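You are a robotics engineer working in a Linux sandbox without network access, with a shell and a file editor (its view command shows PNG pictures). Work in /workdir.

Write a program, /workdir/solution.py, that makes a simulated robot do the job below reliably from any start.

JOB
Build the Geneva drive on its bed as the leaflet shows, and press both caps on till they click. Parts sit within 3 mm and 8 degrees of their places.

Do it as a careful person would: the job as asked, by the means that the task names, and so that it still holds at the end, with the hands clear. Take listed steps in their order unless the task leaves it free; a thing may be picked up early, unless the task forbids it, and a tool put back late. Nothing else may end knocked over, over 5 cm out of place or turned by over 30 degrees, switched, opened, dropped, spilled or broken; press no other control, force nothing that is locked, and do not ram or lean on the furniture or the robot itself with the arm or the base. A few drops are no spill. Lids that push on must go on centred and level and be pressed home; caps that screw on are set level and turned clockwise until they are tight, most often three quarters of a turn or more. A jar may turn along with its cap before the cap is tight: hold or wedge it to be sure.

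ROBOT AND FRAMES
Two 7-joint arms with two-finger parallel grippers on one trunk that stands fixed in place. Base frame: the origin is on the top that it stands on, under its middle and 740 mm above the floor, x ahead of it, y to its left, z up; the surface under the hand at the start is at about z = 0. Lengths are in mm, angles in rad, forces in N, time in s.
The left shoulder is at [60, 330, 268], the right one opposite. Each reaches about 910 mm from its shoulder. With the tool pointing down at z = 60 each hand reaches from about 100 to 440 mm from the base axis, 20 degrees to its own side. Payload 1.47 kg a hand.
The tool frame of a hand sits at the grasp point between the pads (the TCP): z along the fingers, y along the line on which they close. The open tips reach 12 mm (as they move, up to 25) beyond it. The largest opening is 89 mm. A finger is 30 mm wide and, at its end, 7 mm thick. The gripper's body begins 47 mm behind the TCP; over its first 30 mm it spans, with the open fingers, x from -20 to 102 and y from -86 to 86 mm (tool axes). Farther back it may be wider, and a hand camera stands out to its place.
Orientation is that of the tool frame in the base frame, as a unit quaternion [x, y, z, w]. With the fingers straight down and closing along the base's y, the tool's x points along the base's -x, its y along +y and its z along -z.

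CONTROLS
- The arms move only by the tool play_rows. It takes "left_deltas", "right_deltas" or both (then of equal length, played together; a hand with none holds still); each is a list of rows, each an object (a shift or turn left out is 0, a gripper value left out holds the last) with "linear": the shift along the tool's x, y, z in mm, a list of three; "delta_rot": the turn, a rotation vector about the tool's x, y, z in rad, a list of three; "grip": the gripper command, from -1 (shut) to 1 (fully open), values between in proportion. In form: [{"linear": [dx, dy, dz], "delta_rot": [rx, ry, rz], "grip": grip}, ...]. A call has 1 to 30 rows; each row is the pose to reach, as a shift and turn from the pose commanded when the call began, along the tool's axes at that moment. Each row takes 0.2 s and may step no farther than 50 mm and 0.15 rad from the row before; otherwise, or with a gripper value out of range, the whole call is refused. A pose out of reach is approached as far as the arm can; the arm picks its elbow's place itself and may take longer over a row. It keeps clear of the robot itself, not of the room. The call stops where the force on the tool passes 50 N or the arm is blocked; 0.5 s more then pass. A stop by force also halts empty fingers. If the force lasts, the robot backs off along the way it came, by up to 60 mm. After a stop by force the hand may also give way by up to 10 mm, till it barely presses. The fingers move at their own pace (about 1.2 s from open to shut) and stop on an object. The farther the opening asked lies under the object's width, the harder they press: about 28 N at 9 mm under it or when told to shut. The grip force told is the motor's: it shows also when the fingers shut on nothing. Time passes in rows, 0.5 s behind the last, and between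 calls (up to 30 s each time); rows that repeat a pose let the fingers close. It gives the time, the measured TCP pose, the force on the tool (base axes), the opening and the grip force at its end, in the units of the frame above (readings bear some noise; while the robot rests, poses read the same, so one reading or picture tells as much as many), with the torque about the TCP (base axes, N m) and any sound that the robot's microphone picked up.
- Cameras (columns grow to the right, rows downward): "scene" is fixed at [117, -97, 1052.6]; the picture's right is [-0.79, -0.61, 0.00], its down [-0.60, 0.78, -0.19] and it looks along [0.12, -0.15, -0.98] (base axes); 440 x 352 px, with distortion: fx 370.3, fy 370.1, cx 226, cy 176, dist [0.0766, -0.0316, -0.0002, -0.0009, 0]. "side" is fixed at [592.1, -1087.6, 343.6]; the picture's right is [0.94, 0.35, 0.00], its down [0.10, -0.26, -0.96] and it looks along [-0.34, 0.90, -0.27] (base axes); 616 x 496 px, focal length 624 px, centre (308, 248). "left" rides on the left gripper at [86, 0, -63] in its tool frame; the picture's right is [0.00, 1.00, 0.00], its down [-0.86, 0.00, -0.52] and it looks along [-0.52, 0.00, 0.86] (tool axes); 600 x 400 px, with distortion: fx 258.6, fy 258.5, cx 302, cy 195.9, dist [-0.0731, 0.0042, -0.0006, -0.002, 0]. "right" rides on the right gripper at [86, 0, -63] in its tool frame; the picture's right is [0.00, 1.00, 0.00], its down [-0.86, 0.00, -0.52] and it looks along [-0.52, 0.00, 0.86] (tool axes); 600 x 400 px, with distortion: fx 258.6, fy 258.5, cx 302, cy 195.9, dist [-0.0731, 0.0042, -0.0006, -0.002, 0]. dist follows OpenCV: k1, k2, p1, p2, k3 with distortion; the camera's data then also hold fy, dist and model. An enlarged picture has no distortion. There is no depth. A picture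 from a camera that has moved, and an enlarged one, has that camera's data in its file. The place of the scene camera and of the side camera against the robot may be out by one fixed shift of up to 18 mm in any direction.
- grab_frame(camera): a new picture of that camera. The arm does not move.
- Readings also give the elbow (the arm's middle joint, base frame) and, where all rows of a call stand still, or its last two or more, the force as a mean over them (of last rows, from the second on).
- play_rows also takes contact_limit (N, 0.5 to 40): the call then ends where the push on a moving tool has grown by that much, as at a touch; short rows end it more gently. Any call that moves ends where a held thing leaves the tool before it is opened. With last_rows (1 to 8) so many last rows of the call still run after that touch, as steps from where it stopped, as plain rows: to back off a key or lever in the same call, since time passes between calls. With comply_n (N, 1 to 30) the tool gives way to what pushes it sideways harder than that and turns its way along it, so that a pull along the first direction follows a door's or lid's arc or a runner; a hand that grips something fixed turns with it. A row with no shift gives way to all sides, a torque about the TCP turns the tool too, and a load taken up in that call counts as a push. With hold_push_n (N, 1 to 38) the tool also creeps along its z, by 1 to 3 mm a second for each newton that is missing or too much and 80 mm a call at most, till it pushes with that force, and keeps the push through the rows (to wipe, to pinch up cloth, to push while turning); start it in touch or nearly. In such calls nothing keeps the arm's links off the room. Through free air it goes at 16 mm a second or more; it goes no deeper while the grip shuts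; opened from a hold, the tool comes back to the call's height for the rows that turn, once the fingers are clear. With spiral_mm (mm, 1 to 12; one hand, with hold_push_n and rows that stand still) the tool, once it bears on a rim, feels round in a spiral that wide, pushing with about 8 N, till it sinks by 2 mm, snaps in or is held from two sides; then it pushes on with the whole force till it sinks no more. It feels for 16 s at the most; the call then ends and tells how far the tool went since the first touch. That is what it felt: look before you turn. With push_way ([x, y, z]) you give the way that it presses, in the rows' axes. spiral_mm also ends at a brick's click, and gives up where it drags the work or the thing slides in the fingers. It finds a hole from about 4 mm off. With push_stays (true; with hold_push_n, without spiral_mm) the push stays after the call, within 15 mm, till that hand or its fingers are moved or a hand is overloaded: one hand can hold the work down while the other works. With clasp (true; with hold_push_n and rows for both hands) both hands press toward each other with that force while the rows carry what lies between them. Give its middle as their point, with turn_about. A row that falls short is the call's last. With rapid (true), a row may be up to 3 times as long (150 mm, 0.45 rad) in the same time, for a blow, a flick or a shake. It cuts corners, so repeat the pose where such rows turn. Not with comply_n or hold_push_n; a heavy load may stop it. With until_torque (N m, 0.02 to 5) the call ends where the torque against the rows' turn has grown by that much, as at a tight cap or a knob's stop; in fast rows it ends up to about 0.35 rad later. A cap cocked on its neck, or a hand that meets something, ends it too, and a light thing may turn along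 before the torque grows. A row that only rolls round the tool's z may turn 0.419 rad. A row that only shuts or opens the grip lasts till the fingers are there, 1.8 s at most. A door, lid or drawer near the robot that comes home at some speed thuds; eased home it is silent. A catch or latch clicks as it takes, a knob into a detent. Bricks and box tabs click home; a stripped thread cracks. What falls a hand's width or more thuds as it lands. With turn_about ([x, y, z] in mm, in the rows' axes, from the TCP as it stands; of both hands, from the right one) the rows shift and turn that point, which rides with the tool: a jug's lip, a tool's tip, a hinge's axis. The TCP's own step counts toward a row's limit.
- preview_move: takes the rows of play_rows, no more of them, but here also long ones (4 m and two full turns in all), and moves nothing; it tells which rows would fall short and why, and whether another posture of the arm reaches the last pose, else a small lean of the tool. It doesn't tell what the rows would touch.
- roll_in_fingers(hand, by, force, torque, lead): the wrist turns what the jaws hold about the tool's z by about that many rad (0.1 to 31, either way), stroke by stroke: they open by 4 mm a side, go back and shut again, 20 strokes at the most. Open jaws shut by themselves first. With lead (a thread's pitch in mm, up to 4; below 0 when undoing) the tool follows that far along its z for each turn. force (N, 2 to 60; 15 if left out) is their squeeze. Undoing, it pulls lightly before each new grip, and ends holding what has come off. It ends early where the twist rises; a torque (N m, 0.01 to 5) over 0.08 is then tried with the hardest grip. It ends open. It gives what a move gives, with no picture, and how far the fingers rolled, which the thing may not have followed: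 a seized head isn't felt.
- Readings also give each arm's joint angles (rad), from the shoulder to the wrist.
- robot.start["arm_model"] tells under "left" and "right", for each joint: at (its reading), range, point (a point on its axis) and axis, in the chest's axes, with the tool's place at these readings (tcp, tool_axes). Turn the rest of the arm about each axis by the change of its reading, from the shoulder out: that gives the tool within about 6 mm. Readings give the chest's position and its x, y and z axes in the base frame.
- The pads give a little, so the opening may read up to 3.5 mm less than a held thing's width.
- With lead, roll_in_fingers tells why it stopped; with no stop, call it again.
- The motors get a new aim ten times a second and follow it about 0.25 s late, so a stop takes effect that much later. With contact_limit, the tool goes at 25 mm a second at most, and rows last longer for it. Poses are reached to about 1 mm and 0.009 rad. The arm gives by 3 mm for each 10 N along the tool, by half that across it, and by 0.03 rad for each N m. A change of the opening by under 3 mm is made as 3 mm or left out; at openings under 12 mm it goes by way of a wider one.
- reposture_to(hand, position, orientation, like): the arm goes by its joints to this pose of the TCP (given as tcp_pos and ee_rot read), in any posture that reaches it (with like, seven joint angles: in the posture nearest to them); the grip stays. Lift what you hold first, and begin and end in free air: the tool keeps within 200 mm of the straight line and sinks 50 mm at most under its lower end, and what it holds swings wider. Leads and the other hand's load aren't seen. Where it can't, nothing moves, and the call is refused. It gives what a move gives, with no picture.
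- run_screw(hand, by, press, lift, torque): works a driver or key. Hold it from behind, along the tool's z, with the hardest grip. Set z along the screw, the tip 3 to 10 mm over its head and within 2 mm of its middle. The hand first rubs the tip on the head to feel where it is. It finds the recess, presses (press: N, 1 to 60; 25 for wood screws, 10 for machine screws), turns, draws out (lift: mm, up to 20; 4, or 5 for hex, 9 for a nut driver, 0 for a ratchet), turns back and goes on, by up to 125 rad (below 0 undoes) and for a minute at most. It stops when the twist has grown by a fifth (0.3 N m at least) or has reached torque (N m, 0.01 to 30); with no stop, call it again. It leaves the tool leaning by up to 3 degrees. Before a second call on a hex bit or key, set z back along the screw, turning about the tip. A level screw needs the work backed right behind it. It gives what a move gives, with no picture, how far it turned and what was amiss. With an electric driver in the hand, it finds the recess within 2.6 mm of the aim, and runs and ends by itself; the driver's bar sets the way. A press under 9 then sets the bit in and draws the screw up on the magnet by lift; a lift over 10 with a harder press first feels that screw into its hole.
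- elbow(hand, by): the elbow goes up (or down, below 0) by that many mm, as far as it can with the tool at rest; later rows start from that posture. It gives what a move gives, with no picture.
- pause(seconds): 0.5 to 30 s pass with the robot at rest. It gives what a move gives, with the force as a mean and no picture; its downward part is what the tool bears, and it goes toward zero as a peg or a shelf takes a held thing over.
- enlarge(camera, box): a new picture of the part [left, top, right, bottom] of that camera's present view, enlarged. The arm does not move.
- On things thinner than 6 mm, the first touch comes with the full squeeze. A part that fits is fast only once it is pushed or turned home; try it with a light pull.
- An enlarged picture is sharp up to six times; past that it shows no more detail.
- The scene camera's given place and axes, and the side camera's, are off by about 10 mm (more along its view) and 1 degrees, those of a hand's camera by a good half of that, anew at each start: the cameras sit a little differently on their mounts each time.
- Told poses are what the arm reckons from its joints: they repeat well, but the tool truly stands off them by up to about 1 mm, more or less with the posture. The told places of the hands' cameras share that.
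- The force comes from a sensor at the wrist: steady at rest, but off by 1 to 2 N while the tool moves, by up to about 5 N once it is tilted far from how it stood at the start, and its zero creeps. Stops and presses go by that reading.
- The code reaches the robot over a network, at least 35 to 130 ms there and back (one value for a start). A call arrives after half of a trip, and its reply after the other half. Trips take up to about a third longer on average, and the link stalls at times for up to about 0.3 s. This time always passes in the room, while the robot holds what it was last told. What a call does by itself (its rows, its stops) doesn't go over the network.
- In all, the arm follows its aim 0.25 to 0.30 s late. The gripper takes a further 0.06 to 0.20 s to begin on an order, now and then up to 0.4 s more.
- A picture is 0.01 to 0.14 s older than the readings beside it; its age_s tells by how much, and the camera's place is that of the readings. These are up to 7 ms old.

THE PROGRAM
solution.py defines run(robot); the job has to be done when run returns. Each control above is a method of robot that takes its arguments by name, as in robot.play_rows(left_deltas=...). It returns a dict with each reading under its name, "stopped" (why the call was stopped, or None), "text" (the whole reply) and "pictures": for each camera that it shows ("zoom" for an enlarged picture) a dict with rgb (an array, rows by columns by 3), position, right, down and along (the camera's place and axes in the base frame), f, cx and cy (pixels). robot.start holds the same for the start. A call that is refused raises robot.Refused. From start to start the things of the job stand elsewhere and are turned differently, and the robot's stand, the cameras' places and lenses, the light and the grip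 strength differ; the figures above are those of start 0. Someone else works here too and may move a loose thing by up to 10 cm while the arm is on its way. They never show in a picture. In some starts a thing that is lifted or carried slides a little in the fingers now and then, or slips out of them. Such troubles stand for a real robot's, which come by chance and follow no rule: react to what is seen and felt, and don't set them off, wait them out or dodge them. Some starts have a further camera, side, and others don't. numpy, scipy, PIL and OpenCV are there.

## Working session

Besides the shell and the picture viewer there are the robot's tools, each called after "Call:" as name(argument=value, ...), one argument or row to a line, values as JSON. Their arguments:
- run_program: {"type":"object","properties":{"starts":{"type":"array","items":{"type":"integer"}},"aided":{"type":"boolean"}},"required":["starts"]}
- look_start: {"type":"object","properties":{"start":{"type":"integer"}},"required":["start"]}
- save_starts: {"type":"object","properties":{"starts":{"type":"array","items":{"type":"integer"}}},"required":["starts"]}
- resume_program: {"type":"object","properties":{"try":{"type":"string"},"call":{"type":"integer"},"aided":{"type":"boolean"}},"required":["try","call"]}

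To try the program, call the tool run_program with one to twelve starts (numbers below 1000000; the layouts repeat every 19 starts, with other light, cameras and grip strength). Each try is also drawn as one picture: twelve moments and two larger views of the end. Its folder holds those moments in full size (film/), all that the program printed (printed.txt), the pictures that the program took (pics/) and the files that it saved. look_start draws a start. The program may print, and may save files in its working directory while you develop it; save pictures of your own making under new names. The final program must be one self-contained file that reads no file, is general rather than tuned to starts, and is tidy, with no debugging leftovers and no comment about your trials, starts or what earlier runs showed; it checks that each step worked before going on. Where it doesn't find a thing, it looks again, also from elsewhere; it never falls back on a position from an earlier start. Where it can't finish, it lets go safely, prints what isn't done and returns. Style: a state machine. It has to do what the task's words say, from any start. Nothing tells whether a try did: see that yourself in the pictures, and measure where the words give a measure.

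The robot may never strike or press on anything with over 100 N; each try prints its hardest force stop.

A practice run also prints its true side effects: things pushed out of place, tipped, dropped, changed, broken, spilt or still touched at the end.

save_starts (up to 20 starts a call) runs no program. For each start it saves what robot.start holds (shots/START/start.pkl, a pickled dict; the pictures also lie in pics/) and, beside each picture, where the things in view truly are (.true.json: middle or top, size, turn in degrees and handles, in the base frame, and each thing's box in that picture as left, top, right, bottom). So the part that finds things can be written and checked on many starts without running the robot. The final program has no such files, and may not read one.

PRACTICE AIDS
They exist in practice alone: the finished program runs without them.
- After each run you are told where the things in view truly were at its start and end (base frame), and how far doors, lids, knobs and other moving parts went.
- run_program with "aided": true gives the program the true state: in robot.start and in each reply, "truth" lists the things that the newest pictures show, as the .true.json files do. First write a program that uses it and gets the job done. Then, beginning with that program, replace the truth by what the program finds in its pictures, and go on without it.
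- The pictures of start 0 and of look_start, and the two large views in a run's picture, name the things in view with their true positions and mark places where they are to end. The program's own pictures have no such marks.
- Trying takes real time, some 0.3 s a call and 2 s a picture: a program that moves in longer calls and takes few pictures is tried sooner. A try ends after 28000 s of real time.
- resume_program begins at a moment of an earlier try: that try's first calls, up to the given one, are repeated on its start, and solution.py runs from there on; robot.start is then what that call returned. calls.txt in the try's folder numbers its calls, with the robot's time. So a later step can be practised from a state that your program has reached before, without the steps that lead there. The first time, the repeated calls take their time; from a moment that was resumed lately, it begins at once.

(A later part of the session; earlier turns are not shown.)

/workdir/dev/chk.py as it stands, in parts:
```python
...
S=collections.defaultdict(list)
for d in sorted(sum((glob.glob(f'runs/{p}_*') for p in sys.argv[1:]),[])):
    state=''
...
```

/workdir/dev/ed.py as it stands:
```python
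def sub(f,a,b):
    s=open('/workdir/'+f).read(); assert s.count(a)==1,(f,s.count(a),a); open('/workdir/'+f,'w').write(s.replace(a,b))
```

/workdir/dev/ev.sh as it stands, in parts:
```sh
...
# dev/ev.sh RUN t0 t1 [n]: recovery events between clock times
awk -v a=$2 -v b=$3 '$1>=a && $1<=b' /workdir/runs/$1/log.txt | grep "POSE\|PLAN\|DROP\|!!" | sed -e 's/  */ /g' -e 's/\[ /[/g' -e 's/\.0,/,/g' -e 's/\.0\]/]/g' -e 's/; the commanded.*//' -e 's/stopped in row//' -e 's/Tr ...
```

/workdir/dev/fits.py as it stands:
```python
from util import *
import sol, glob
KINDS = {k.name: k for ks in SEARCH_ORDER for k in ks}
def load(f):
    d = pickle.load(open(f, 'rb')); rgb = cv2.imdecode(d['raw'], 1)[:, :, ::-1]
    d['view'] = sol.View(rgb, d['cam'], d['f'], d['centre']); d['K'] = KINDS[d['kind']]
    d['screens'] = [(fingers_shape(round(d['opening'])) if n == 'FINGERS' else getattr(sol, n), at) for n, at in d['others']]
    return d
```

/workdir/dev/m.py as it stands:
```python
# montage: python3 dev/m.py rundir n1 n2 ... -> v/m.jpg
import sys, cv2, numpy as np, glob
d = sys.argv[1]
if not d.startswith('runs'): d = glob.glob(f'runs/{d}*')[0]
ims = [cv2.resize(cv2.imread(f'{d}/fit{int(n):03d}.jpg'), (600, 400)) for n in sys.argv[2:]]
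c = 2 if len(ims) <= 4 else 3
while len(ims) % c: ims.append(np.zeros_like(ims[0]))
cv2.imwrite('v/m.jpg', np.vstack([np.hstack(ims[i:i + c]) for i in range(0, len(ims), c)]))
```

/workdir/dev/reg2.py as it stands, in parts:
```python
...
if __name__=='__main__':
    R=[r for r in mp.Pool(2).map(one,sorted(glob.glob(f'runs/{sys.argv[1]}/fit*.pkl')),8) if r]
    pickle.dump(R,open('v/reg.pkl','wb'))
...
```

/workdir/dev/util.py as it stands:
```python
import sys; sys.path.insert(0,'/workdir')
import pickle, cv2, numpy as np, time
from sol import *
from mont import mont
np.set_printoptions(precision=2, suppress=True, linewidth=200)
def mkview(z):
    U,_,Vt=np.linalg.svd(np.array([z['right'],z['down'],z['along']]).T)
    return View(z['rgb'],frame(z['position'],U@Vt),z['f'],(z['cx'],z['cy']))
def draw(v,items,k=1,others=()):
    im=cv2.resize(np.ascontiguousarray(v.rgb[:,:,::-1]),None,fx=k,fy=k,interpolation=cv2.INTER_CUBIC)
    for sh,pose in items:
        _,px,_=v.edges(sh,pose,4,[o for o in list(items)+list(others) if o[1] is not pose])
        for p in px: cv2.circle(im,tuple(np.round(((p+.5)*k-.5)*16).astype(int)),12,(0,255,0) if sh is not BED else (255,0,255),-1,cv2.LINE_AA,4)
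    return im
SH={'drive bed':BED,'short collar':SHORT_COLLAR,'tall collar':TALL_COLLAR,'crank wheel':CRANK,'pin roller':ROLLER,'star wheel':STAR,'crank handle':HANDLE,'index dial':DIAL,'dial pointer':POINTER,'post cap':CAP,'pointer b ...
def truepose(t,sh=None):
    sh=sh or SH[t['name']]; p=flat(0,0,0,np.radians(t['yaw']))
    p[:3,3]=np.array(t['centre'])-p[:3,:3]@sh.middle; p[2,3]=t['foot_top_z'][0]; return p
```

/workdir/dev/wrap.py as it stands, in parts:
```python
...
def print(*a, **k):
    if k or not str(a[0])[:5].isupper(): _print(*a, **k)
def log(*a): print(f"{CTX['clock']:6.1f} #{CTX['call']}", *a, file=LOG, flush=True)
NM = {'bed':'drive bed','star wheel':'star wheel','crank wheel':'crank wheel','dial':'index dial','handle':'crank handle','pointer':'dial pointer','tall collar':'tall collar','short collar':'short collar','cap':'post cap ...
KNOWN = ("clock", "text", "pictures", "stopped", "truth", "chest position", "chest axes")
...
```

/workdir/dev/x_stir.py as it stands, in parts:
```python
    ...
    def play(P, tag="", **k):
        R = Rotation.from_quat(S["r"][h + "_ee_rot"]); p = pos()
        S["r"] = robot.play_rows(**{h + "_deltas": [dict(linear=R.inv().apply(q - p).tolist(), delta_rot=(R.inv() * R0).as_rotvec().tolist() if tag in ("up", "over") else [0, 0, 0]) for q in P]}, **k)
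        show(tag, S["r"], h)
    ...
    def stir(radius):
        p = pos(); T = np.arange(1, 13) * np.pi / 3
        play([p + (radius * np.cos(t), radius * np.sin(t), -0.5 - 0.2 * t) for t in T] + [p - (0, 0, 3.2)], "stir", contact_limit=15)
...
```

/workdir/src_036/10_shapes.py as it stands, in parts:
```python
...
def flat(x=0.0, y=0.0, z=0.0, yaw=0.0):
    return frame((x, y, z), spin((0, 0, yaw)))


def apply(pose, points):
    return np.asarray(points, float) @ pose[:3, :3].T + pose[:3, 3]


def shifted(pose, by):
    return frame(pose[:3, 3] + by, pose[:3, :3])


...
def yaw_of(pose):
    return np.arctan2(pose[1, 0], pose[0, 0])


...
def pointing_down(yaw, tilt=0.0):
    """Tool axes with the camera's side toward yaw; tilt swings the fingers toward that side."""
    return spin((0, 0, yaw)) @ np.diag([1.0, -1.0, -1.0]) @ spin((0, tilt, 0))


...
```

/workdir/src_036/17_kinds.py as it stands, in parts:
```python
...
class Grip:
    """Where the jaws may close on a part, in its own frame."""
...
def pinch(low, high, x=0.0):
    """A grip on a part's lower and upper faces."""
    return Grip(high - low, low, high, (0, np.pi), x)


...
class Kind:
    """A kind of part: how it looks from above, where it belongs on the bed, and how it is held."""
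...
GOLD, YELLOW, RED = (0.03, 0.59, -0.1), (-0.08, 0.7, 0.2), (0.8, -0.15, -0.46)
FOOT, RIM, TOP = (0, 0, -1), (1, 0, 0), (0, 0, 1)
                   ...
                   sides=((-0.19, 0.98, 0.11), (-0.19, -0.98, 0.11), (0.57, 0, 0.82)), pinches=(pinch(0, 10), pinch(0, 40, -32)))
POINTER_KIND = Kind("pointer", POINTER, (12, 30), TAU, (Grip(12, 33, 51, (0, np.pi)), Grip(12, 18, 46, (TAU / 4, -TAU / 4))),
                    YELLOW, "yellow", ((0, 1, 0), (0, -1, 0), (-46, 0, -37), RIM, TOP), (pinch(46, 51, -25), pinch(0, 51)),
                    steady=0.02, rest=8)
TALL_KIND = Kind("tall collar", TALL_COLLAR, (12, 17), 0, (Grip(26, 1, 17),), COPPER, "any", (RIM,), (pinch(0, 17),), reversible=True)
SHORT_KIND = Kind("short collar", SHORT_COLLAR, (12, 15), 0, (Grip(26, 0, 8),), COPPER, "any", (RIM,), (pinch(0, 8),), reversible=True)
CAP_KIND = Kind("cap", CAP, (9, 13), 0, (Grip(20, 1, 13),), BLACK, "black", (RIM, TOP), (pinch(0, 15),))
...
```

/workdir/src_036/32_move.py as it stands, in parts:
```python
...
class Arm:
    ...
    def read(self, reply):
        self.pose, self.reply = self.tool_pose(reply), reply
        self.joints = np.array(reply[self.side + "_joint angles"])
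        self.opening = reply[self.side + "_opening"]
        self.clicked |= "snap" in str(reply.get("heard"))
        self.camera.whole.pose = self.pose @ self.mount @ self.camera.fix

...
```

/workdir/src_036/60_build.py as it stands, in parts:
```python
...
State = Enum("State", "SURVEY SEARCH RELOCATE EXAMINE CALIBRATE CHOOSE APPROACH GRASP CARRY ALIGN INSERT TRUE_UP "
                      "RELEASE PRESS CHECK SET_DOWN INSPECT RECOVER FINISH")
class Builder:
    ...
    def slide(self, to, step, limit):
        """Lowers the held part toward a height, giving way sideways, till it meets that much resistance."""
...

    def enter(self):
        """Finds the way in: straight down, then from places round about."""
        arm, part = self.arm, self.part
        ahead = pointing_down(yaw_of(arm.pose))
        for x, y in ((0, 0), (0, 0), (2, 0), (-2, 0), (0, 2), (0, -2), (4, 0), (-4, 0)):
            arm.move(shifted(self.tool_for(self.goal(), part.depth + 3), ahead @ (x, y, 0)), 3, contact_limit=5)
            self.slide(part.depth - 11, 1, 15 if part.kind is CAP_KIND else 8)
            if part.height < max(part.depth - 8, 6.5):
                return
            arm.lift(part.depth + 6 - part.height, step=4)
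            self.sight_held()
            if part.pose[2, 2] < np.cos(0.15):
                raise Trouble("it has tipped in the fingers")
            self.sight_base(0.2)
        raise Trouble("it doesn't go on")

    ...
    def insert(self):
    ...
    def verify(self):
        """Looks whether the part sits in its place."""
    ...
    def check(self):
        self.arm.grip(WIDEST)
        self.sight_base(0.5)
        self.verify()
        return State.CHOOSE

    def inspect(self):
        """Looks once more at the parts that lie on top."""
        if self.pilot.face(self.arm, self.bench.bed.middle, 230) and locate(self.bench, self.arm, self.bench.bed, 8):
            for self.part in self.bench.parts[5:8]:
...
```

```bash
cd /workdir; for d in runs/029_* runs/03[3456]_*; do awk '/INSPECT/{f=1} f && / handle /' $d/log.txt | tail -1 | sed 's/  */ /g' | sed 's/.*err//; s/ [0-9.]*s$//' | awk -v d=${d#runs/} '{print $NF, d, $0}'; done | sort -n | awk '{c[$1]++; if ($1>=3) print} END{for(k in c) printf "%s:%d ", k, c[k]}'; grep -h "fit83 \|fit43 " runs/028_start42/log.txt; grep -h "fit49 " runs/029_start103/log.txt;  grep -h "fit44 " runs/029_start108/log.txt
```

```text
3 029_start100  [0.3 0.6 0.1] -0.7 tilt 3
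3 036_start147  [ 0.4 -0.6 0.1] -0.3 tilt 3
6 029_start102  [ 1.5 -0.4 -0.2] 1.7 tilt 6
6 029_start107  [0.9 0.1 2.4] -0.5 tilt 6
6 029_start108  [-0.3 -0.4 -0.6] -1.3 tilt 6
6 029_start110  [-1.9 -0.1 -0.1] -1.2 tilt 6
6 029_start111  [0.5 0. 1.2] -0.7 tilt 6
6 033_start118  [ 0.3 -0.3 1.1] 0.7 tilt 6
6 034_start101  [-0.4 -1. 0.5] -1.0 tilt 6
6 034_start103  [ 0. -0.3 0.8] 0.5 tilt 6
6 034_start114  [-1.1 -0.4 -1.2] -1.3 tilt 6
6 034_start121  [0.4 0.4 0.8] 0.8 tilt 6
6 034_start131  [ 1.2 -0.7 1.1] -0.3 tilt 6
6 035_start132  [-0.6 -0.2 1.6] 0.7 tilt 6
6 035_start138  [ 0.4 -0.4 0.4] -0.4 tilt 6
6 035_start141  [ 0.9 -1. 0.9] 0.0 tilt 6
6 035_start143  [ 0.4 -1.8 -0.7] 1.4 tilt 6
6 036_start155  [ 1.7 -0.3 0.8] -1.0 tilt 6
1:28 2:11 3:2 6:16  273.3 #195   fit43 tall collar 0.79 moved [ 0.5 -0.2  0.7] [-0.6  0.2  1.8] err [0.6 0.1 0.2] 0.0 tilt 180 0.1s
 556.8 #400   fit83 roller 0.79 moved [-0.1 -0.   0.8] [-0.1  0.6  1. ] err [-0.3 -0.1  1. ] 0.0 tilt 180 0.1s
 348.4 #247   fit49 short collar 0.80 moved [-0.1 -0.1  0.6] [ 0.6  0.2 -1.6] err [-0.4  0.2  0.7] 0.0 tilt 180 0.1s
 253.6 #191   fit44 tall collar 0.83 moved [ 0.2 -0.2  0.4] [-0.4  0.8  0.6] err [-0.2 -0.6 -0.2] 0.0 tilt 180 0.1s
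```

```bash
cd /workdir; cat > dev/end.py <<'EOF'
from fits import *
import sys,re
for d in sorted(sum((glob.glob(f'runs/{p}_*') for p in sys.argv[1:]),[])):
    e=pickle.load(open(sorted(glob.glob(d+'/fit*.pkl'))[-1],'rb')); T={}
    for t in e['truth']: T.setdefault(t['name'],[]).append(t)
    b=T['drive bed'][0]; B=inv(flat(*b['centre'][:2],0,np.radians(b['yaw'])))
    h=T.get('crank handle',[None])[0]
    if not h: continue
    L=open(d+'/log.txt').read()
    m=re.findall(r'RELEASE handle.*\n.*? o (\S+)',L); tl=re.findall(r'APPROACH handle.*pick \[(.*?)\]',L)
    print(h['tilt'], d[5:].replace('_start',':'), apply(B,h['centre']).round(1), (h['yaw']-b['yaw'])%360-180, 'open',m[-1], 'tilt', tl[-1].split()[2], 'caps',[c['centre'][2] for c in T.get('post cap',[])], 'TRUE_UP' in L)
EOF
python3 dev/end.py 033 034 035 036 | sort -n | awk 'NR%3==0 || $1>=3'; python3 dev/m.py 036_start155 81 116 77 79
```

```text
1 033:115 [-65.3  -1.1  76. ] 1.0 open 24.8 tilt 0. caps [74.0, 74.0] False
1 033:121 [-66.    0.2  76. ] -1.0 open 43.2 tilt 0. caps [8.0, -730.0] False
2 033:113 [-66.   0.  76.] 0.0 open 43.2 tilt 0. caps [74.0, 74.0] False
6 033:118 [-66.1  -0.5  76. ] 0.0 open 43.2 tilt 0. caps [74.0, 74.0] FalseTraceback (most recent call last):
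  File "/workdir/dev/end.py", line 11, in <module>
    print(h['tilt'], d[5:].replace('_start',':'), apply(B,h['centre']).round(1), (h['yaw']-b['yaw'])%360-180, 'open',m[-1], 'tilt', tl[-1].split()[2], 'caps',[c['centre'][2] for c in T.get('post cap',[])], 'TRUE_UP' in L)
                                                                                                                     ~^^^^
IndexError: list index out of range
```

View /workdir/v/m.jpg

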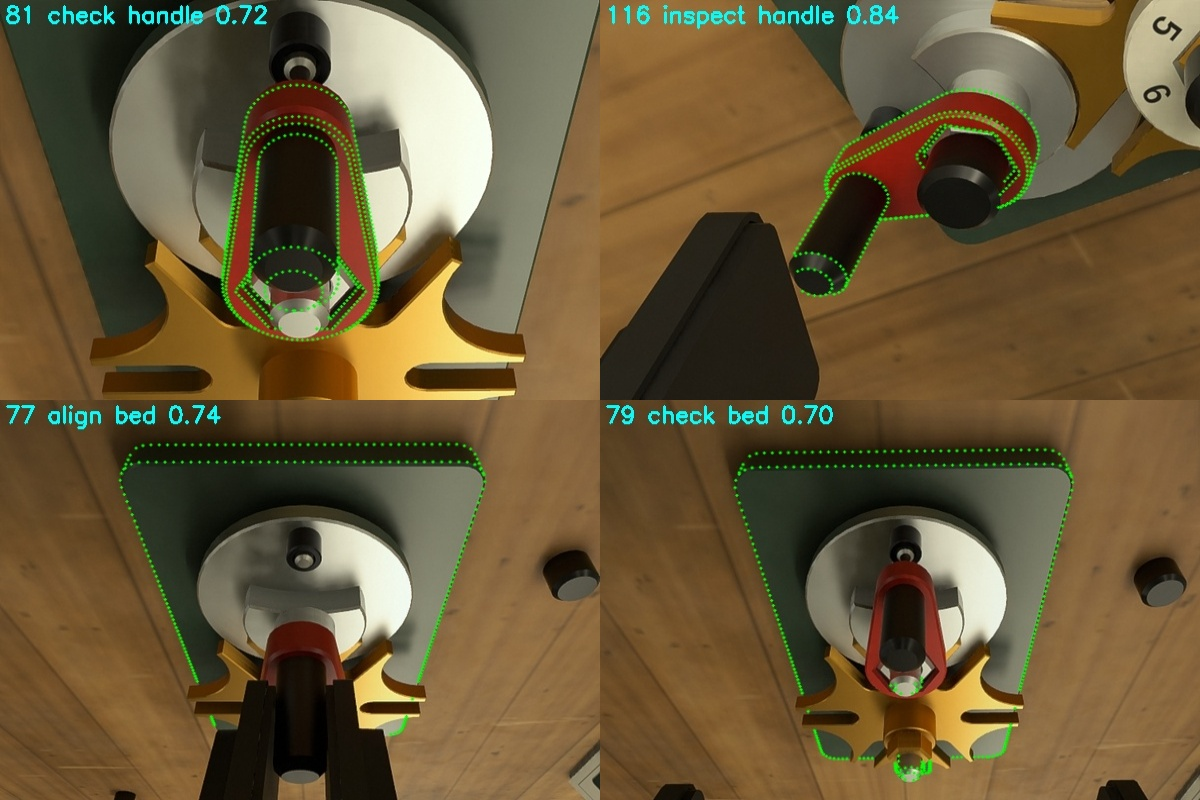

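```bash
cd /workdir; sed -i 's/    print(h\[/    if m: print(h[/' dev/end.py; python3 dev/end.py 029 033 034 035 036 | sort -n | cut -c1-62 | awk '$1<3 && NR%2==0 || $1>=3'
```

```text
1 029:103 [-65.   1.  76.] 0.0 open 43.1 tilt 0. caps [74.0, 7
1 029:105 [-65.8  -0.5  76. ] 0.0 open 43.2 tilt 0. caps [74.0
3 029:100 [-65.6  -0.5  76. ] -1.0 open 24.8 tilt 0. caps [74.
6 029:102 [-67.    0.2  76. ] 0.0 open 43.2 tilt 0. caps [74.0
6 029:107 [-67.5   0.7  76. ] -1.0 open 43.2 tilt 0. caps [74.
6 029:108 [-66.5   1.2  76. ] 0.0 open 43.3 tilt 0. caps [74.0Traceback (most recent call last):
  File "/workdir/dev/end.py", line 4, in <module>
    e=pickle.load(open(sorted(glob.glob(d+'/fit*.pkl'))[-1],'rb')); T={}
                       ~~~~~~~~~~~~~~~~~~~~~~~~~~~~~~~~^^^^
IndexError: list index out of range
```

```bash
cd /workdir; python3 dev/end.py 033 034 035 036 | sort -n | cut -c1-56 | awk '$1<3 && NR%2==0 || $1>=3'
```

```text
1 033:114 [-66.    0.2  76. ] 0.0 open 24.8 tilt -21.2 c
1 033:117 [-65.1   0.   76. ] 0.0 open 24.8 tilt -11.5 c
1 033:121 [-66.    0.2  76. ] -1.0 open 43.2 tilt 0. cap
1 034:108 [-65.7   1.9  76. ] -2.0 open 43.3 tilt 0. cap
1 034:126 [-66.1   0.5  76. ] -2.0 open 43.2 tilt 0. cap
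1 035:133 [-65.2   0.7  76. ] -1.0 open 25.0 tilt -21.2 
1 035:135 [-65.4   0.2  76. ] -1.0 open 43.2 tilt 0. cap
1 035:137 [-65.1  -0.6  76. ] 0.0 open 43.2 tilt 0. caps
1 036:144 [-66.   0.  76.] 0.0 open 43.3 tilt 0. caps [7
1 036:146 [-65.    1.1  76. ] -1.0 open 43.0 tilt 0. cap
1 036:150 [-65.3   0.5  76. ] -3.0 open 24.8 tilt 0. cap
1 036:154 [-65.4   0.2  76. ] -1.0 open 43.1 tilt 0. cap
2 033:113 [-66.   0.  76.] 0.0 open 43.2 tilt 0. caps [7
2 034:123 [-64.8  -0.1  76. ] 1.0 open 24.8 tilt 0. caps
2 034:130 [-65.9  -0.7  76. ] 1.0 open 43.2 tilt 0. caps
2 035:140 [-66.   -0.8  76. ] 1.0 open 42.9 tilt 0. caps
2 036:151 [-65.   0.  76.] -1.0 open 43.2 tilt 0. caps [
3 036:147 [-65.5  -0.3  76. ] 1.0 open 43.2 tilt -21.2 c
6 033:118 [-66.1  -0.5  76. ] 0.0 open 43.2 tilt 0. caps
6 034:101 [-66.5  -0.3  76. ] 1.0 open 24.8 tilt 0. caps
6 034:103 [-66.   0.  76.] 0.0 open 43.1 tilt 0. caps [7
6 034:114 [-66.6   1.   76. ] -1.0 open 43.2 tilt 0. cap
6 034:121 [-67.   -0.8  76. ] 0.0 open 43.2 tilt 0. caps
6 034:131 [-66.3   0.4  76. ] -1.0 open 24.8 tilt 0. cap
6 035:132 [-66.   0.  76.] 0.0 open 43.2 tilt 0. caps [7
6 035:138 [-66.2   0.3  76. ] -1.0 open 24.8 tilt 0. cap
6 035:141 [-67.   0.  76.] 1.0 open 43.2 tilt 0. caps [7
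6 035:143 [-66.7  -0.9  76. ] 1.0 open 43.3 tilt 0. caps
6 036:155 [-67.2   0.7  76. ] -1.0 open 24.8 tilt -21.2 
```

```bash
cd /workdir; cat > /tmp/e.py <<'EOF'
import sys; sys.path.insert(0,'dev')
from ed import sub
F='src/60_build.py'
sub(F,'''    def enter(self):
        """Finds the way in: straight down, then from places round about."""
        arm, part = self.arm, self.part
        ahead = pointing_down(yaw_of(arm.pose))
''','''    def stir(self):
        """Moves the held part round in small, sinking circles, to free it where it has caught on a chamfer's end."""
        steps = [(1.2 * np.cos(turn), 1.2 * np.sin(turn), -0.5 - 0.2 * turn) for turn in np.arange(1, 13) * TAU / 6]
        self.arm.play([shifted(self.arm.pose, step) for step in [*steps, (0, 0, -3.2)]], contact_limit=15)

    def enter(self):
        """Finds the way in: straight down, then from places round about."""
        arm, part = self.arm, self.part
        ahead, inside = pointing_down(yaw_of(arm.pose)), max(part.depth - 8, 6.5)
''')
sub(F,'''            self.slide(part.depth - 11, 1, 15 if part.kind is CAP_KIND else 8)
            if part.height < max(part.depth - 8, 6.5):
                return
''','''            self.slide(part.depth - 11, 1, 8)
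            if part.depth - 4.5 < part.height < part.depth - 1:
                self.stir()
            self.slide(part.depth - 11, 1, 8)
            if part.height < inside:
                return
''')
sub(F,'''        self.verify()
        return State.CHOOSE

    def inspect(self):
        """Looks once more at the parts that lie on top."""
''','''        self.verify()
        return State.INSPECT if self.part.kind is POINTER_KIND else State.CHOOSE

    def inspect(self):
        """Looks at the parts that lie on top from another place, before the caps go on and after."""
''')
sub(F,'''                self.verify()
        return State.FINISH
''','''                self.verify()
        return State.FINISH if all(part.fitted for part in self.bench.parts) else State.CHOOSE
''')
sub('src/17_kinds.py','''POINTER_KIND = Kind("pointer", POINTER, (12, 30), TAU, (Grip(12, 33, 51, (0, np.pi)), Grip(12, 18, 46, (TAU / 4, -TAU / 4))),
                    YELLOW, "yellow", ((0, 1, 0), (0, -1, 0), (-46, 0, -37), RIM, TOP), (pinch(46, 51, -25), pinch(0, 51)),
                    steady=0.02, rest=8)
''','''POINTER_KIND = Kind("pointer", POINTER, (12, 30), TAU,     # in the first grip its blade doesn't hide its stem from the camera
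                    (Grip(12, 33, 51, (0,)), Grip(12, 33, 51, (np.pi,)), Grip(12, 18, 46, (TAU / 4, -TAU / 4))),
                    YELLOW, "yellow", ((0, 1, 0), (0, -1, 0), (-46, 0, -37), RIM, TOP), (pinch(46, 51, -25), pinch(0, 51)),
                    steady=0.02, rest=8)
''')
EOF
python3 /tmp/e.py; grep -n "def enter" -A22 src/60_build.py
```

```text
287:    def enter(self):
288-        """Finds the way in: straight down, then from places round about."""
289-        arm, part = self.arm, self.part
290-        ahead, inside = pointing_down(yaw_of(arm.pose)), max(part.depth - 8, 6.5)
291-        for x, y in ((0, 0), (0, 0), (2, 0), (-2, 0), (0, 2), (0, -2), (4, 0), (-4, 0)):
292-            arm.move(shifted(self.tool_for(self.goal(), part.depth + 3), ahead @ (x, y, 0)), 3, contact_limit=5)
293-            self.slide(part.depth - 11, 1, 8)
294-            if part.depth - 4.5 < part.height < part.depth - 1:
295-                self.stir()
296-            self.slide(part.depth - 11, 1, 8)
297-            if part.height < inside:
298-                return
299-            arm.lift(part.depth + 6 - part.height, step=4)
300-            self.sight_held()
301-            if part.pose[2, 2] < np.cos(0.15):
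302-                raise Trouble("it has tipped in the fingers")
303-            self.sight_base(0.2)
304-        raise Trouble("it doesn't go on")
305-
306-    def wiggle(self):
307-        """Turns the part to and fro under a light push."""
308-        arm, part, axes = self.arm, self.part, self.part.pose[:3, :3]
309-        for way, turn in product((1, -1), (0.02, 0.04, 0.06, 0.08)):
```

```bash
cd /workdir; cat > /tmp/e.py <<'EOF'
import sys; sys.path.insert(0,'dev')
from ed import sub
F='src/60_build.py'
sub(F,'''            if part.depth - 4.5 < part.height < part.depth - 1:
                self.stir()
            self.slide(part.depth - 11, 1, 8)
''','''            if inside <= part.height < part.depth - 1:
                self.stir()
                self.slide(part.depth - 11, 1, 12)
''')
EOF
python3 /tmp/e.py; ./dbuild.sh; cat src/20_vision.py src/24_camera.py src/26_find.py; python3 dev/pl.py 0 1 2 3 4 5 6 7 8 9 10 11 12 13 14 15 16 17 18 2>&1 | tail -25 | cut -c1-220
```

```text
# ------------------------------------------------------------------ pictures


class View:
    """A picture without distortion and the camera that took it."""

    def __init__(self, rgb, pose, f, centre):
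        self.rgb, self.pose, self.f, self.centre = rgb, pose, f, np.asarray(centre, float)
        self.size = np.array(rgb.shape[1::-1])
        self.tone = cv2.GaussianBlur(np.log(rgb.astype(np.float32) + 20), (0, 0), 1.0)
        self.light = cv2.GaussianBlur((rgb.astype(np.float32) / 255 + 0.08) ** 2, (0, 0), 1.0)

    def reduced(self, by):
        rgb = cv2.resize(self.rgb, None, fx=1 / by, fy=1 / by, interpolation=cv2.INTER_AREA)
        return View(rgb, self.pose, self.f / by, (self.centre + 0.5) / by - 0.5)

    @property
    def eye(self):
        return self.pose[:3, 3]

    def project(self, points):
        local = (points - self.eye) @ self.pose[:3, :3]
        return self.centre + self.f * local[..., :2] / np.maximum(local[..., 2:], 1.0)

    def scale(self, point):
        """Pixels to the millimetre at a point."""
        return self.f / max((point - self.eye) @ self.pose[:3, 2], 1.0)

    def on_plane(self, pixels, z):
        rays = np.c_[(np.atleast_2d(pixels) - self.centre) / self.f, np.ones(len(np.atleast_2d(pixels)))] @ self.pose[:3, :3].T
        return self.eye + rays * (self.eye[2] - z) / np.maximum(-rays[:, 2:], 1e-3)

    def shows(self, pixels, margin=2):
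        return ((pixels >= margin) & (pixels < self.size - 1 - margin)).all(-1)

    def edges(self, shape, pose, spacing, others=()):
        """World points, pixels and unit image normals on the visible edges of a shape."""
        points, along = shape.edge_points(apply(inv(pose), self.eye), spacing / self.scale(apply(pose, shape.middle)))
        points, along = apply(pose, points), along @ pose[:3, :3].T
        pixels = self.project(points)
        tangent = self.project(points + 0.1 * along) - pixels
        seen = self.shows(pixels) & (norm(tangent, axis=1) > 0.02 * self.scale(pose[:3, 3]))
        for other, at in others:
            back = inv(at)
            seen[seen] = ~other.hides(apply(back, points[seen]), apply(back, self.eye))
        return points[seen], pixels[seen], unit(tangent[seen])[:, ::-1] * (1, -1)

    def peaks(self, pixels, normals, reach):
        """Offsets along the normals at which edges lie, and how clear each is."""
        steps = np.arange(-2 * reach - 1, 2 * reach + 2) / 2
        light = 0
        for aside in (-1.5, 0, 1.5):
            at = (pixels + aside * normals[:, ::-1] * (1, -1))[:, None] + steps[:, None] * normals[:, None]
            light = light + cv2.remap(self.light, at.astype(np.float32), None, cv2.INTER_LINEAR, borderMode=cv2.BORDER_REPLICATE)
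        rise = light[:, 2:] - light[:, :-2]
        slope, contrast = norm(rise, axis=2), norm(rise / light[:, 1:-1], axis=2)[:, 1:-1]
        left, middle, right = slope[:, :-2], slope[:, 1:-1], slope[:, 2:]
        peak = (middle > left) & (middle >= right)
        fine = np.where(peak, 0.25 * (left - right) / np.minimum(left + right - 2 * middle, -1e-6), 0)
        return steps[2:-2] + fine, peak * contrast ** 2 / (contrast ** 2 + 0.1 ** 2)


def told_place(picture):
    axes = np.array([picture["right"], picture["down"], picture["along"]]).T
    return frame(picture["position"], Rotation.from_matrix(axes).as_matrix())


class Camera:
    """Takes pictures; fix is how far it truly stands off its told place."""

    def __init__(self, robot, name):
        self.robot, self.name, self.fix = robot, name, np.eye(4)
        picture = robot.start["pictures"][name]
        self.whole = View(picture["rgb"], told_place(picture), picture["f"], (picture["cx"], picture["cy"]))

    def enlarge(self, centre, zoom):
        half = (self.whole.size - 1) / zoom / 2
        centre = np.clip(centre, half + 0.2, self.whole.size - half - 0.2)
        picture = self.robot.enlarge(camera=self.name, box=np.r_[centre - half, centre + half].tolist())["pictures"]["zoom"]
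        return View(picture["rgb"], told_place(picture) @ self.fix, picture["f"], (picture["cx"], picture["cy"]))

    def close_up(self, points):
        """A picture just wide enough to show the points."""
        pixels = self.whole.project(points)
        low, high = np.clip([pixels.min(0), pixels.max(0)], 0, self.whole.size)
        return self.enlarge((low + high) / 2, np.clip((self.whole.size / (high - low + 6)).min(), 1, 3.5))

    def panorama(self, tiles=3):
        """All that the camera sees, pieced together from enlarged pictures."""
        f, centre, size = self.whole.f * tiles, self.whole.centre * tiles, self.whole.size * tiles
        rgb = np.full((size[1], size[0], 3), np.nan, np.float32)
        for place in np.ndindex(tiles, tiles):
            tile = self.enlarge((np.array(place) + 0.5) * self.whole.size / tiles, 0.94 * tiles)
            warp = np.c_[np.eye(2) * f / tile.f, centre - tile.centre * f / tile.f]
            piece = cv2.warpAffine(tile.rgb + np.float32(1), warp, rgb.shape[1::-1], borderValue=(np.nan,) * 3)
            shared = np.isfinite(piece + rgb).all(2)
            gain = np.median(rgb[shared] / piece[shared]) if shared.any() else 1
            rgb = np.where(np.isfinite(rgb), rgb, piece * gain)
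        return View(np.nan_to_num(rgb), tile.pose, f, centre)


class Chart:
    """A picture laid flat on the bench, telling where the bench's wood is covered by something else."""

    CELL, CORNER, SIZE = 2.0, np.array([-250.0, -850.0]), (700, 800)
    GRAIN = np.array([0.14, 0.22, 0.38])    # how much the wood's own tint varies

    def __init__(self, view, blockers):
        self.view = view
        tone = cv2.GaussianBlur(np.log(view.rgb.astype(np.float32) + 6), (0, 0), 1.2)
        tint = np.dstack([tone[..., 0] - tone[..., 1], tone[..., 1] - tone[..., 2], tone.mean(2)])
        self.seen = (view.rgb.max(2) > 0).astype(np.uint8)
        for ball in blockers[(blockers[:, :3] - view.eye) @ view.pose[:3, 2] > blockers[:, 3]]:
            cv2.circle(self.seen, tuple(view.project(ball[:3]).astype(int).tolist()), int(ball[3] * view.scale(ball[:3])), 0, -1)
        warm = (tint[..., 0] > 0.2) & (tint[..., 1] > 0.2)
        wood = warm & (norm(tint[..., :2] - np.median(tint[warm, :2], axis=0), axis=2) < 0.15) if warm.any() else warm
        self.wood = wood
        small = cv2.resize(np.dstack([tint, np.ones_like(wood)]) * wood[..., None], None, fx=0.125, fy=0.125, interpolation=cv2.INTER_AREA)
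        small = cv2.GaussianBlur(small, (0, 0), 5) + 0.02 * small.mean((0, 1)) + 1e-9
        self.tint = tint - cv2.resize(small[..., :3] / small[..., 3:], tint.shape[1::-1])
        self.odd = np.clip(norm(self.tint / self.GRAIN, axis=2) - 0.7, 0, 1).astype(np.float32)
        self.hues = {"any": self.odd, "black": self.odd * (self.tint[..., :2].sum(2) < -0.1),
                     "yellow": self.odd * (self.tint[..., 1] - self.tint[..., 0] > 0.2)}

    def likeness(self, tint):
        """Where the picture has a tint rather than that of the wood or the bed."""
        own, *grounds = (norm((self.tint - other) / self.GRAIN, axis=2) for other in (tint, WOOD, SHADE, GREEN))
        return np.float32(own < np.min(grounds, axis=0).clip(0, 3))

    def flatten(self, image, z):
        """The image over the chart's cells, at a height."""
        cells = np.array([(0, 0), (1, 0), (0, 1), (1, 1)], np.float32) * self.view.size.min() / 8 + self.view.size / 2
        places = (self.view.on_plane(cells, z)[:, :2] - self.CORNER) / self.CELL
        warp = cv2.getPerspectiveTransform(cells.astype(np.float32), places.astype(np.float32))
        image = cv2.GaussianBlur(image.astype(np.float32), (0, 0), 0.8)
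        ahead = (np.dstack([self.cells(), np.full(self.SIZE[::-1], z)]) - self.view.eye) @ self.view.pose[:3, 2] > 0
        return cv2.warpPerspective(image, warp, self.SIZE) * ahead

    def cells(self):
        return np.dstack(np.meshgrid(*map(np.arange, self.SIZE))) * self.CELL + self.CORNER

    def cover(self, shape, pose):
        """Takes what a thing covers out of the search."""
        if ((apply(pose, shape.corners) - self.view.eye) @ self.view.pose[:3, 2]).max() < 1:
            return
        outline = cv2.convexHull(self.view.project(apply(pose, shape.corners)).clip(-1e4, 1e4).astype(np.int32))
        cv2.fillConvexPoly(self.seen, outline, 0)
        cv2.polylines(self.seen, [outline], True, 0, 7)

    def cover_beyond(self):
        """Takes what lies beyond the bench's edge out of the search."""
        wood = cv2.findNonZero(cv2.erode(np.uint8(self.wood), np.ones((9, 9))))
        if wood is not None:
            self.seen &= cv2.fillConvexPoly(np.zeros_like(self.seen), cv2.convexHull(wood), 1)

    def spots(self, kind, marked, count):
        """Where the marked pixels make a patch of a part's size, as (strength, place), best first."""
        (inner, outer), z = kind.spot, kind.rest + 0.8 * kind.shape.middle[2]
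        seen, odd = self.flatten(self.seen, z), self.flatten(marked * self.seen, z)
        reach = int(outer / self.CELL) + 5
        distance = np.hypot(*np.mgrid[-reach:reach + 1, -reach:reach + 1]) * self.CELL
        disc, ring = (distance <= inner) * 1.0, ((distance > outer + 2) & (distance <= outer + 10)) * 1.0
        stand = cv2.filter2D(odd, -1, disc / disc.sum()) - 1.5 * cv2.filter2D(odd + 0.3 * (1 - seen), -1, ring / ring.sum())
        for _ in range(count):
            _, best, _, at = cv2.minMaxLoc(stand)
            if best < 0.08:
                return
            yield best, np.r_[np.array(at) * self.CELL + self.CORNER, z]
            cv2.circle(stand, at, reach, 0, -1)

    def sample(self, image, points, outside=0.0):
        pixels = self.view.project(points)
        u, v = np.moveaxis(np.clip(pixels, 0, self.view.size - 1).astype(int), -1, 0)
        return np.where(self.view.shows(pixels) & (self.seen[v, u] > 0), image[v, u], outside)

    def is_bare(self, shape, pose):
        """Whether the picture shows plain wood where a thing is thought to be."""
        return self.sample(self.odd, apply(pose, shape.cloud), outside=1.0).mean() < 0.25

    def leaflet(self):
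        """The best fit of a board of paper that stands on the wood, as (score, pose of its lower edge)."""
        paper = cv2.GaussianBlur(np.where((self.tint[..., 0] < -0.15) & (self.tint[..., 2] > -0.1), 1.0, self.odd - 1), (0, 0), 3)
        face = apply(LEAFLET_LEAN, [(x, y, 0) for x in np.linspace(-198, 198, 7) for y in (12, 100, 200, 290)])
        beside = np.vstack([apply(LEAFLET_LEAN, [(x, y, 0) for x in (-226, 226) for y in (10, 50, 90, 130)]),
                            [(x, -16, 0) for x in np.linspace(-190, 190, 8)]])
        places, yaws = self.cells()[::10, ::10].reshape(-1, 2), np.arange(0, TAU, 0.1)
        places = places[self.sample(paper, np.c_[places, np.zeros(len(places))], -1) > -0.9]
        for _ in range(2):
            scores = [self.sample(paper, apply(flat(yaw=yaw), face) + np.c_[places, 0 * places[:, 0]][:, None]).mean(1)
                      - self.sample(paper, apply(flat(yaw=yaw), beside) + np.c_[places, 0 * places[:, 0]][:, None]).mean(1)
                      for yaw in yaws]
            k, n = np.unravel_index(np.argmax(scores), np.shape(scores))
            best = scores[k][n], flat(*places[n], 0, yaws[k])
            places, yaws = places[n] + np.mgrid[-20:21:4, -20:21:4].reshape(2, -1).T, yaws[k] + np.arange(-0.1, 0.11, 0.02)
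        return best

    def outline_match(self, kind, pose):
        """How well a part's outline agrees with what stands out from the wood, 1 at best."""
        mask = np.zeros(self.seen.shape, np.uint8)
        for prism in kind.shape.prisms:
            rings = [self.view.project(apply(pose, np.c_[prism.outline, np.full(len(prism.outline), z)])) for z in (prism.z0, prism.z1)]
            for polygon in rings + list(np.stack(rings + [np.roll(ring, 1, 0) for ring in rings[::-1]], 1)):
                cv2.fillPoly(mask, [np.round(polygon * 4).clip(-1e5, 1e5).astype(np.int32)], 1, shift=2)
        away = cv2.distanceTransform(1 - mask, cv2.DIST_L2, 3) / self.view.scale(pose[:3, 3])
        inside, around, odd = mask > 0, (away > 2.5) & (away < 8), self.hues[kind.hue]
        return (odd * self.seen)[inside].sum() / max(inside.sum(), 1) - odd[around].sum() / max(around.sum(), 1)

    def candidates(self, kind):
        """Likely poses of a kind of part, as (score, pose), best first."""
        found = []
        for _, place in self.spots(kind, self.hues[kind.hue], 4 if kind.period else 10):
            poses = [flat(*place[:2], kind.rest, yaw) @ flat(*-kind.shape.middle[:2]) for yaw in kind.turns(0.07)]
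            edges, pose = sweep(self.view, kind.shape, poses, min(3 + kind.spot[1] - kind.spot[0], 25))[0]
            found.append(((2 * edges + self.outline_match(kind, pose)) / 3, pose))
        return sorted(found, key=lambda item: -item[0])
0 handl:r-21/11k 5s
1 short:r-11/11 rolle:r-21/11 5s
2 short:r-33/11 crank:r-21/11 4s
3 tall :r-11/11 crank:r-11/11 handl:r-11/11k 5s
4 short:l11/11 tall :l11/11 crank:l-11/11 rolle:l0/11 star :l32/11 handl:l0/11 dial:l0/11 point:l0/11 cap:l11/11 cap:l0/11 6s
5 short:r-29/11 cap:r-11/11 5s
6 tall :r-11/11 star :r-11/11 dial:r-11/11 point:r-21/11 cap:r-11/11 9s
7 tall :r11/11 star :r52/11 cap:r21/11 7s
8 short:l0/11 tall :l11/11 crank:l0/11 rolle:l0/11 star :r21/11 handl:l0/11 dial:l0/11 point:l0/11 cap:l0/11 cap:l0/11 6s
9 rolle:r-11/11 5s
10 short:l0/11 tall :l0/11 crank:l0/11 rolle:l11/11 star :l0/11 handl:l0/11 dial:l0/11 point:l0/11 cap:l0/11 cap:l0/11 5s
11 short:l0/11 tall :l11/11 crank:l0/11 rolle:l0/11 star :l52/11^340 handl:l0/11 dial:l0/11 point:l0/11 cap:l0/11 9s
12 rolle:r-29/11 cap:r-11/11 cap:r-11/11 5s
13 crank:r-21/11 5s
14 crank:r-21/11 handl:r-21/11 5s
15 tall :r11/11 crank:r-11/11 handl:r21/11k cap:l11/11 cap:r11/11 6s
16 star :r11/11 5s
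17 star :r41/11 6s
18 short:l0/11 tall :l0/11 crank:l0/11 rolle:l0/11 star :l0/11 handl:l0/11 dial:l0/11 point:l0/11 cap:l11/11 cap:l0/11 5s
```

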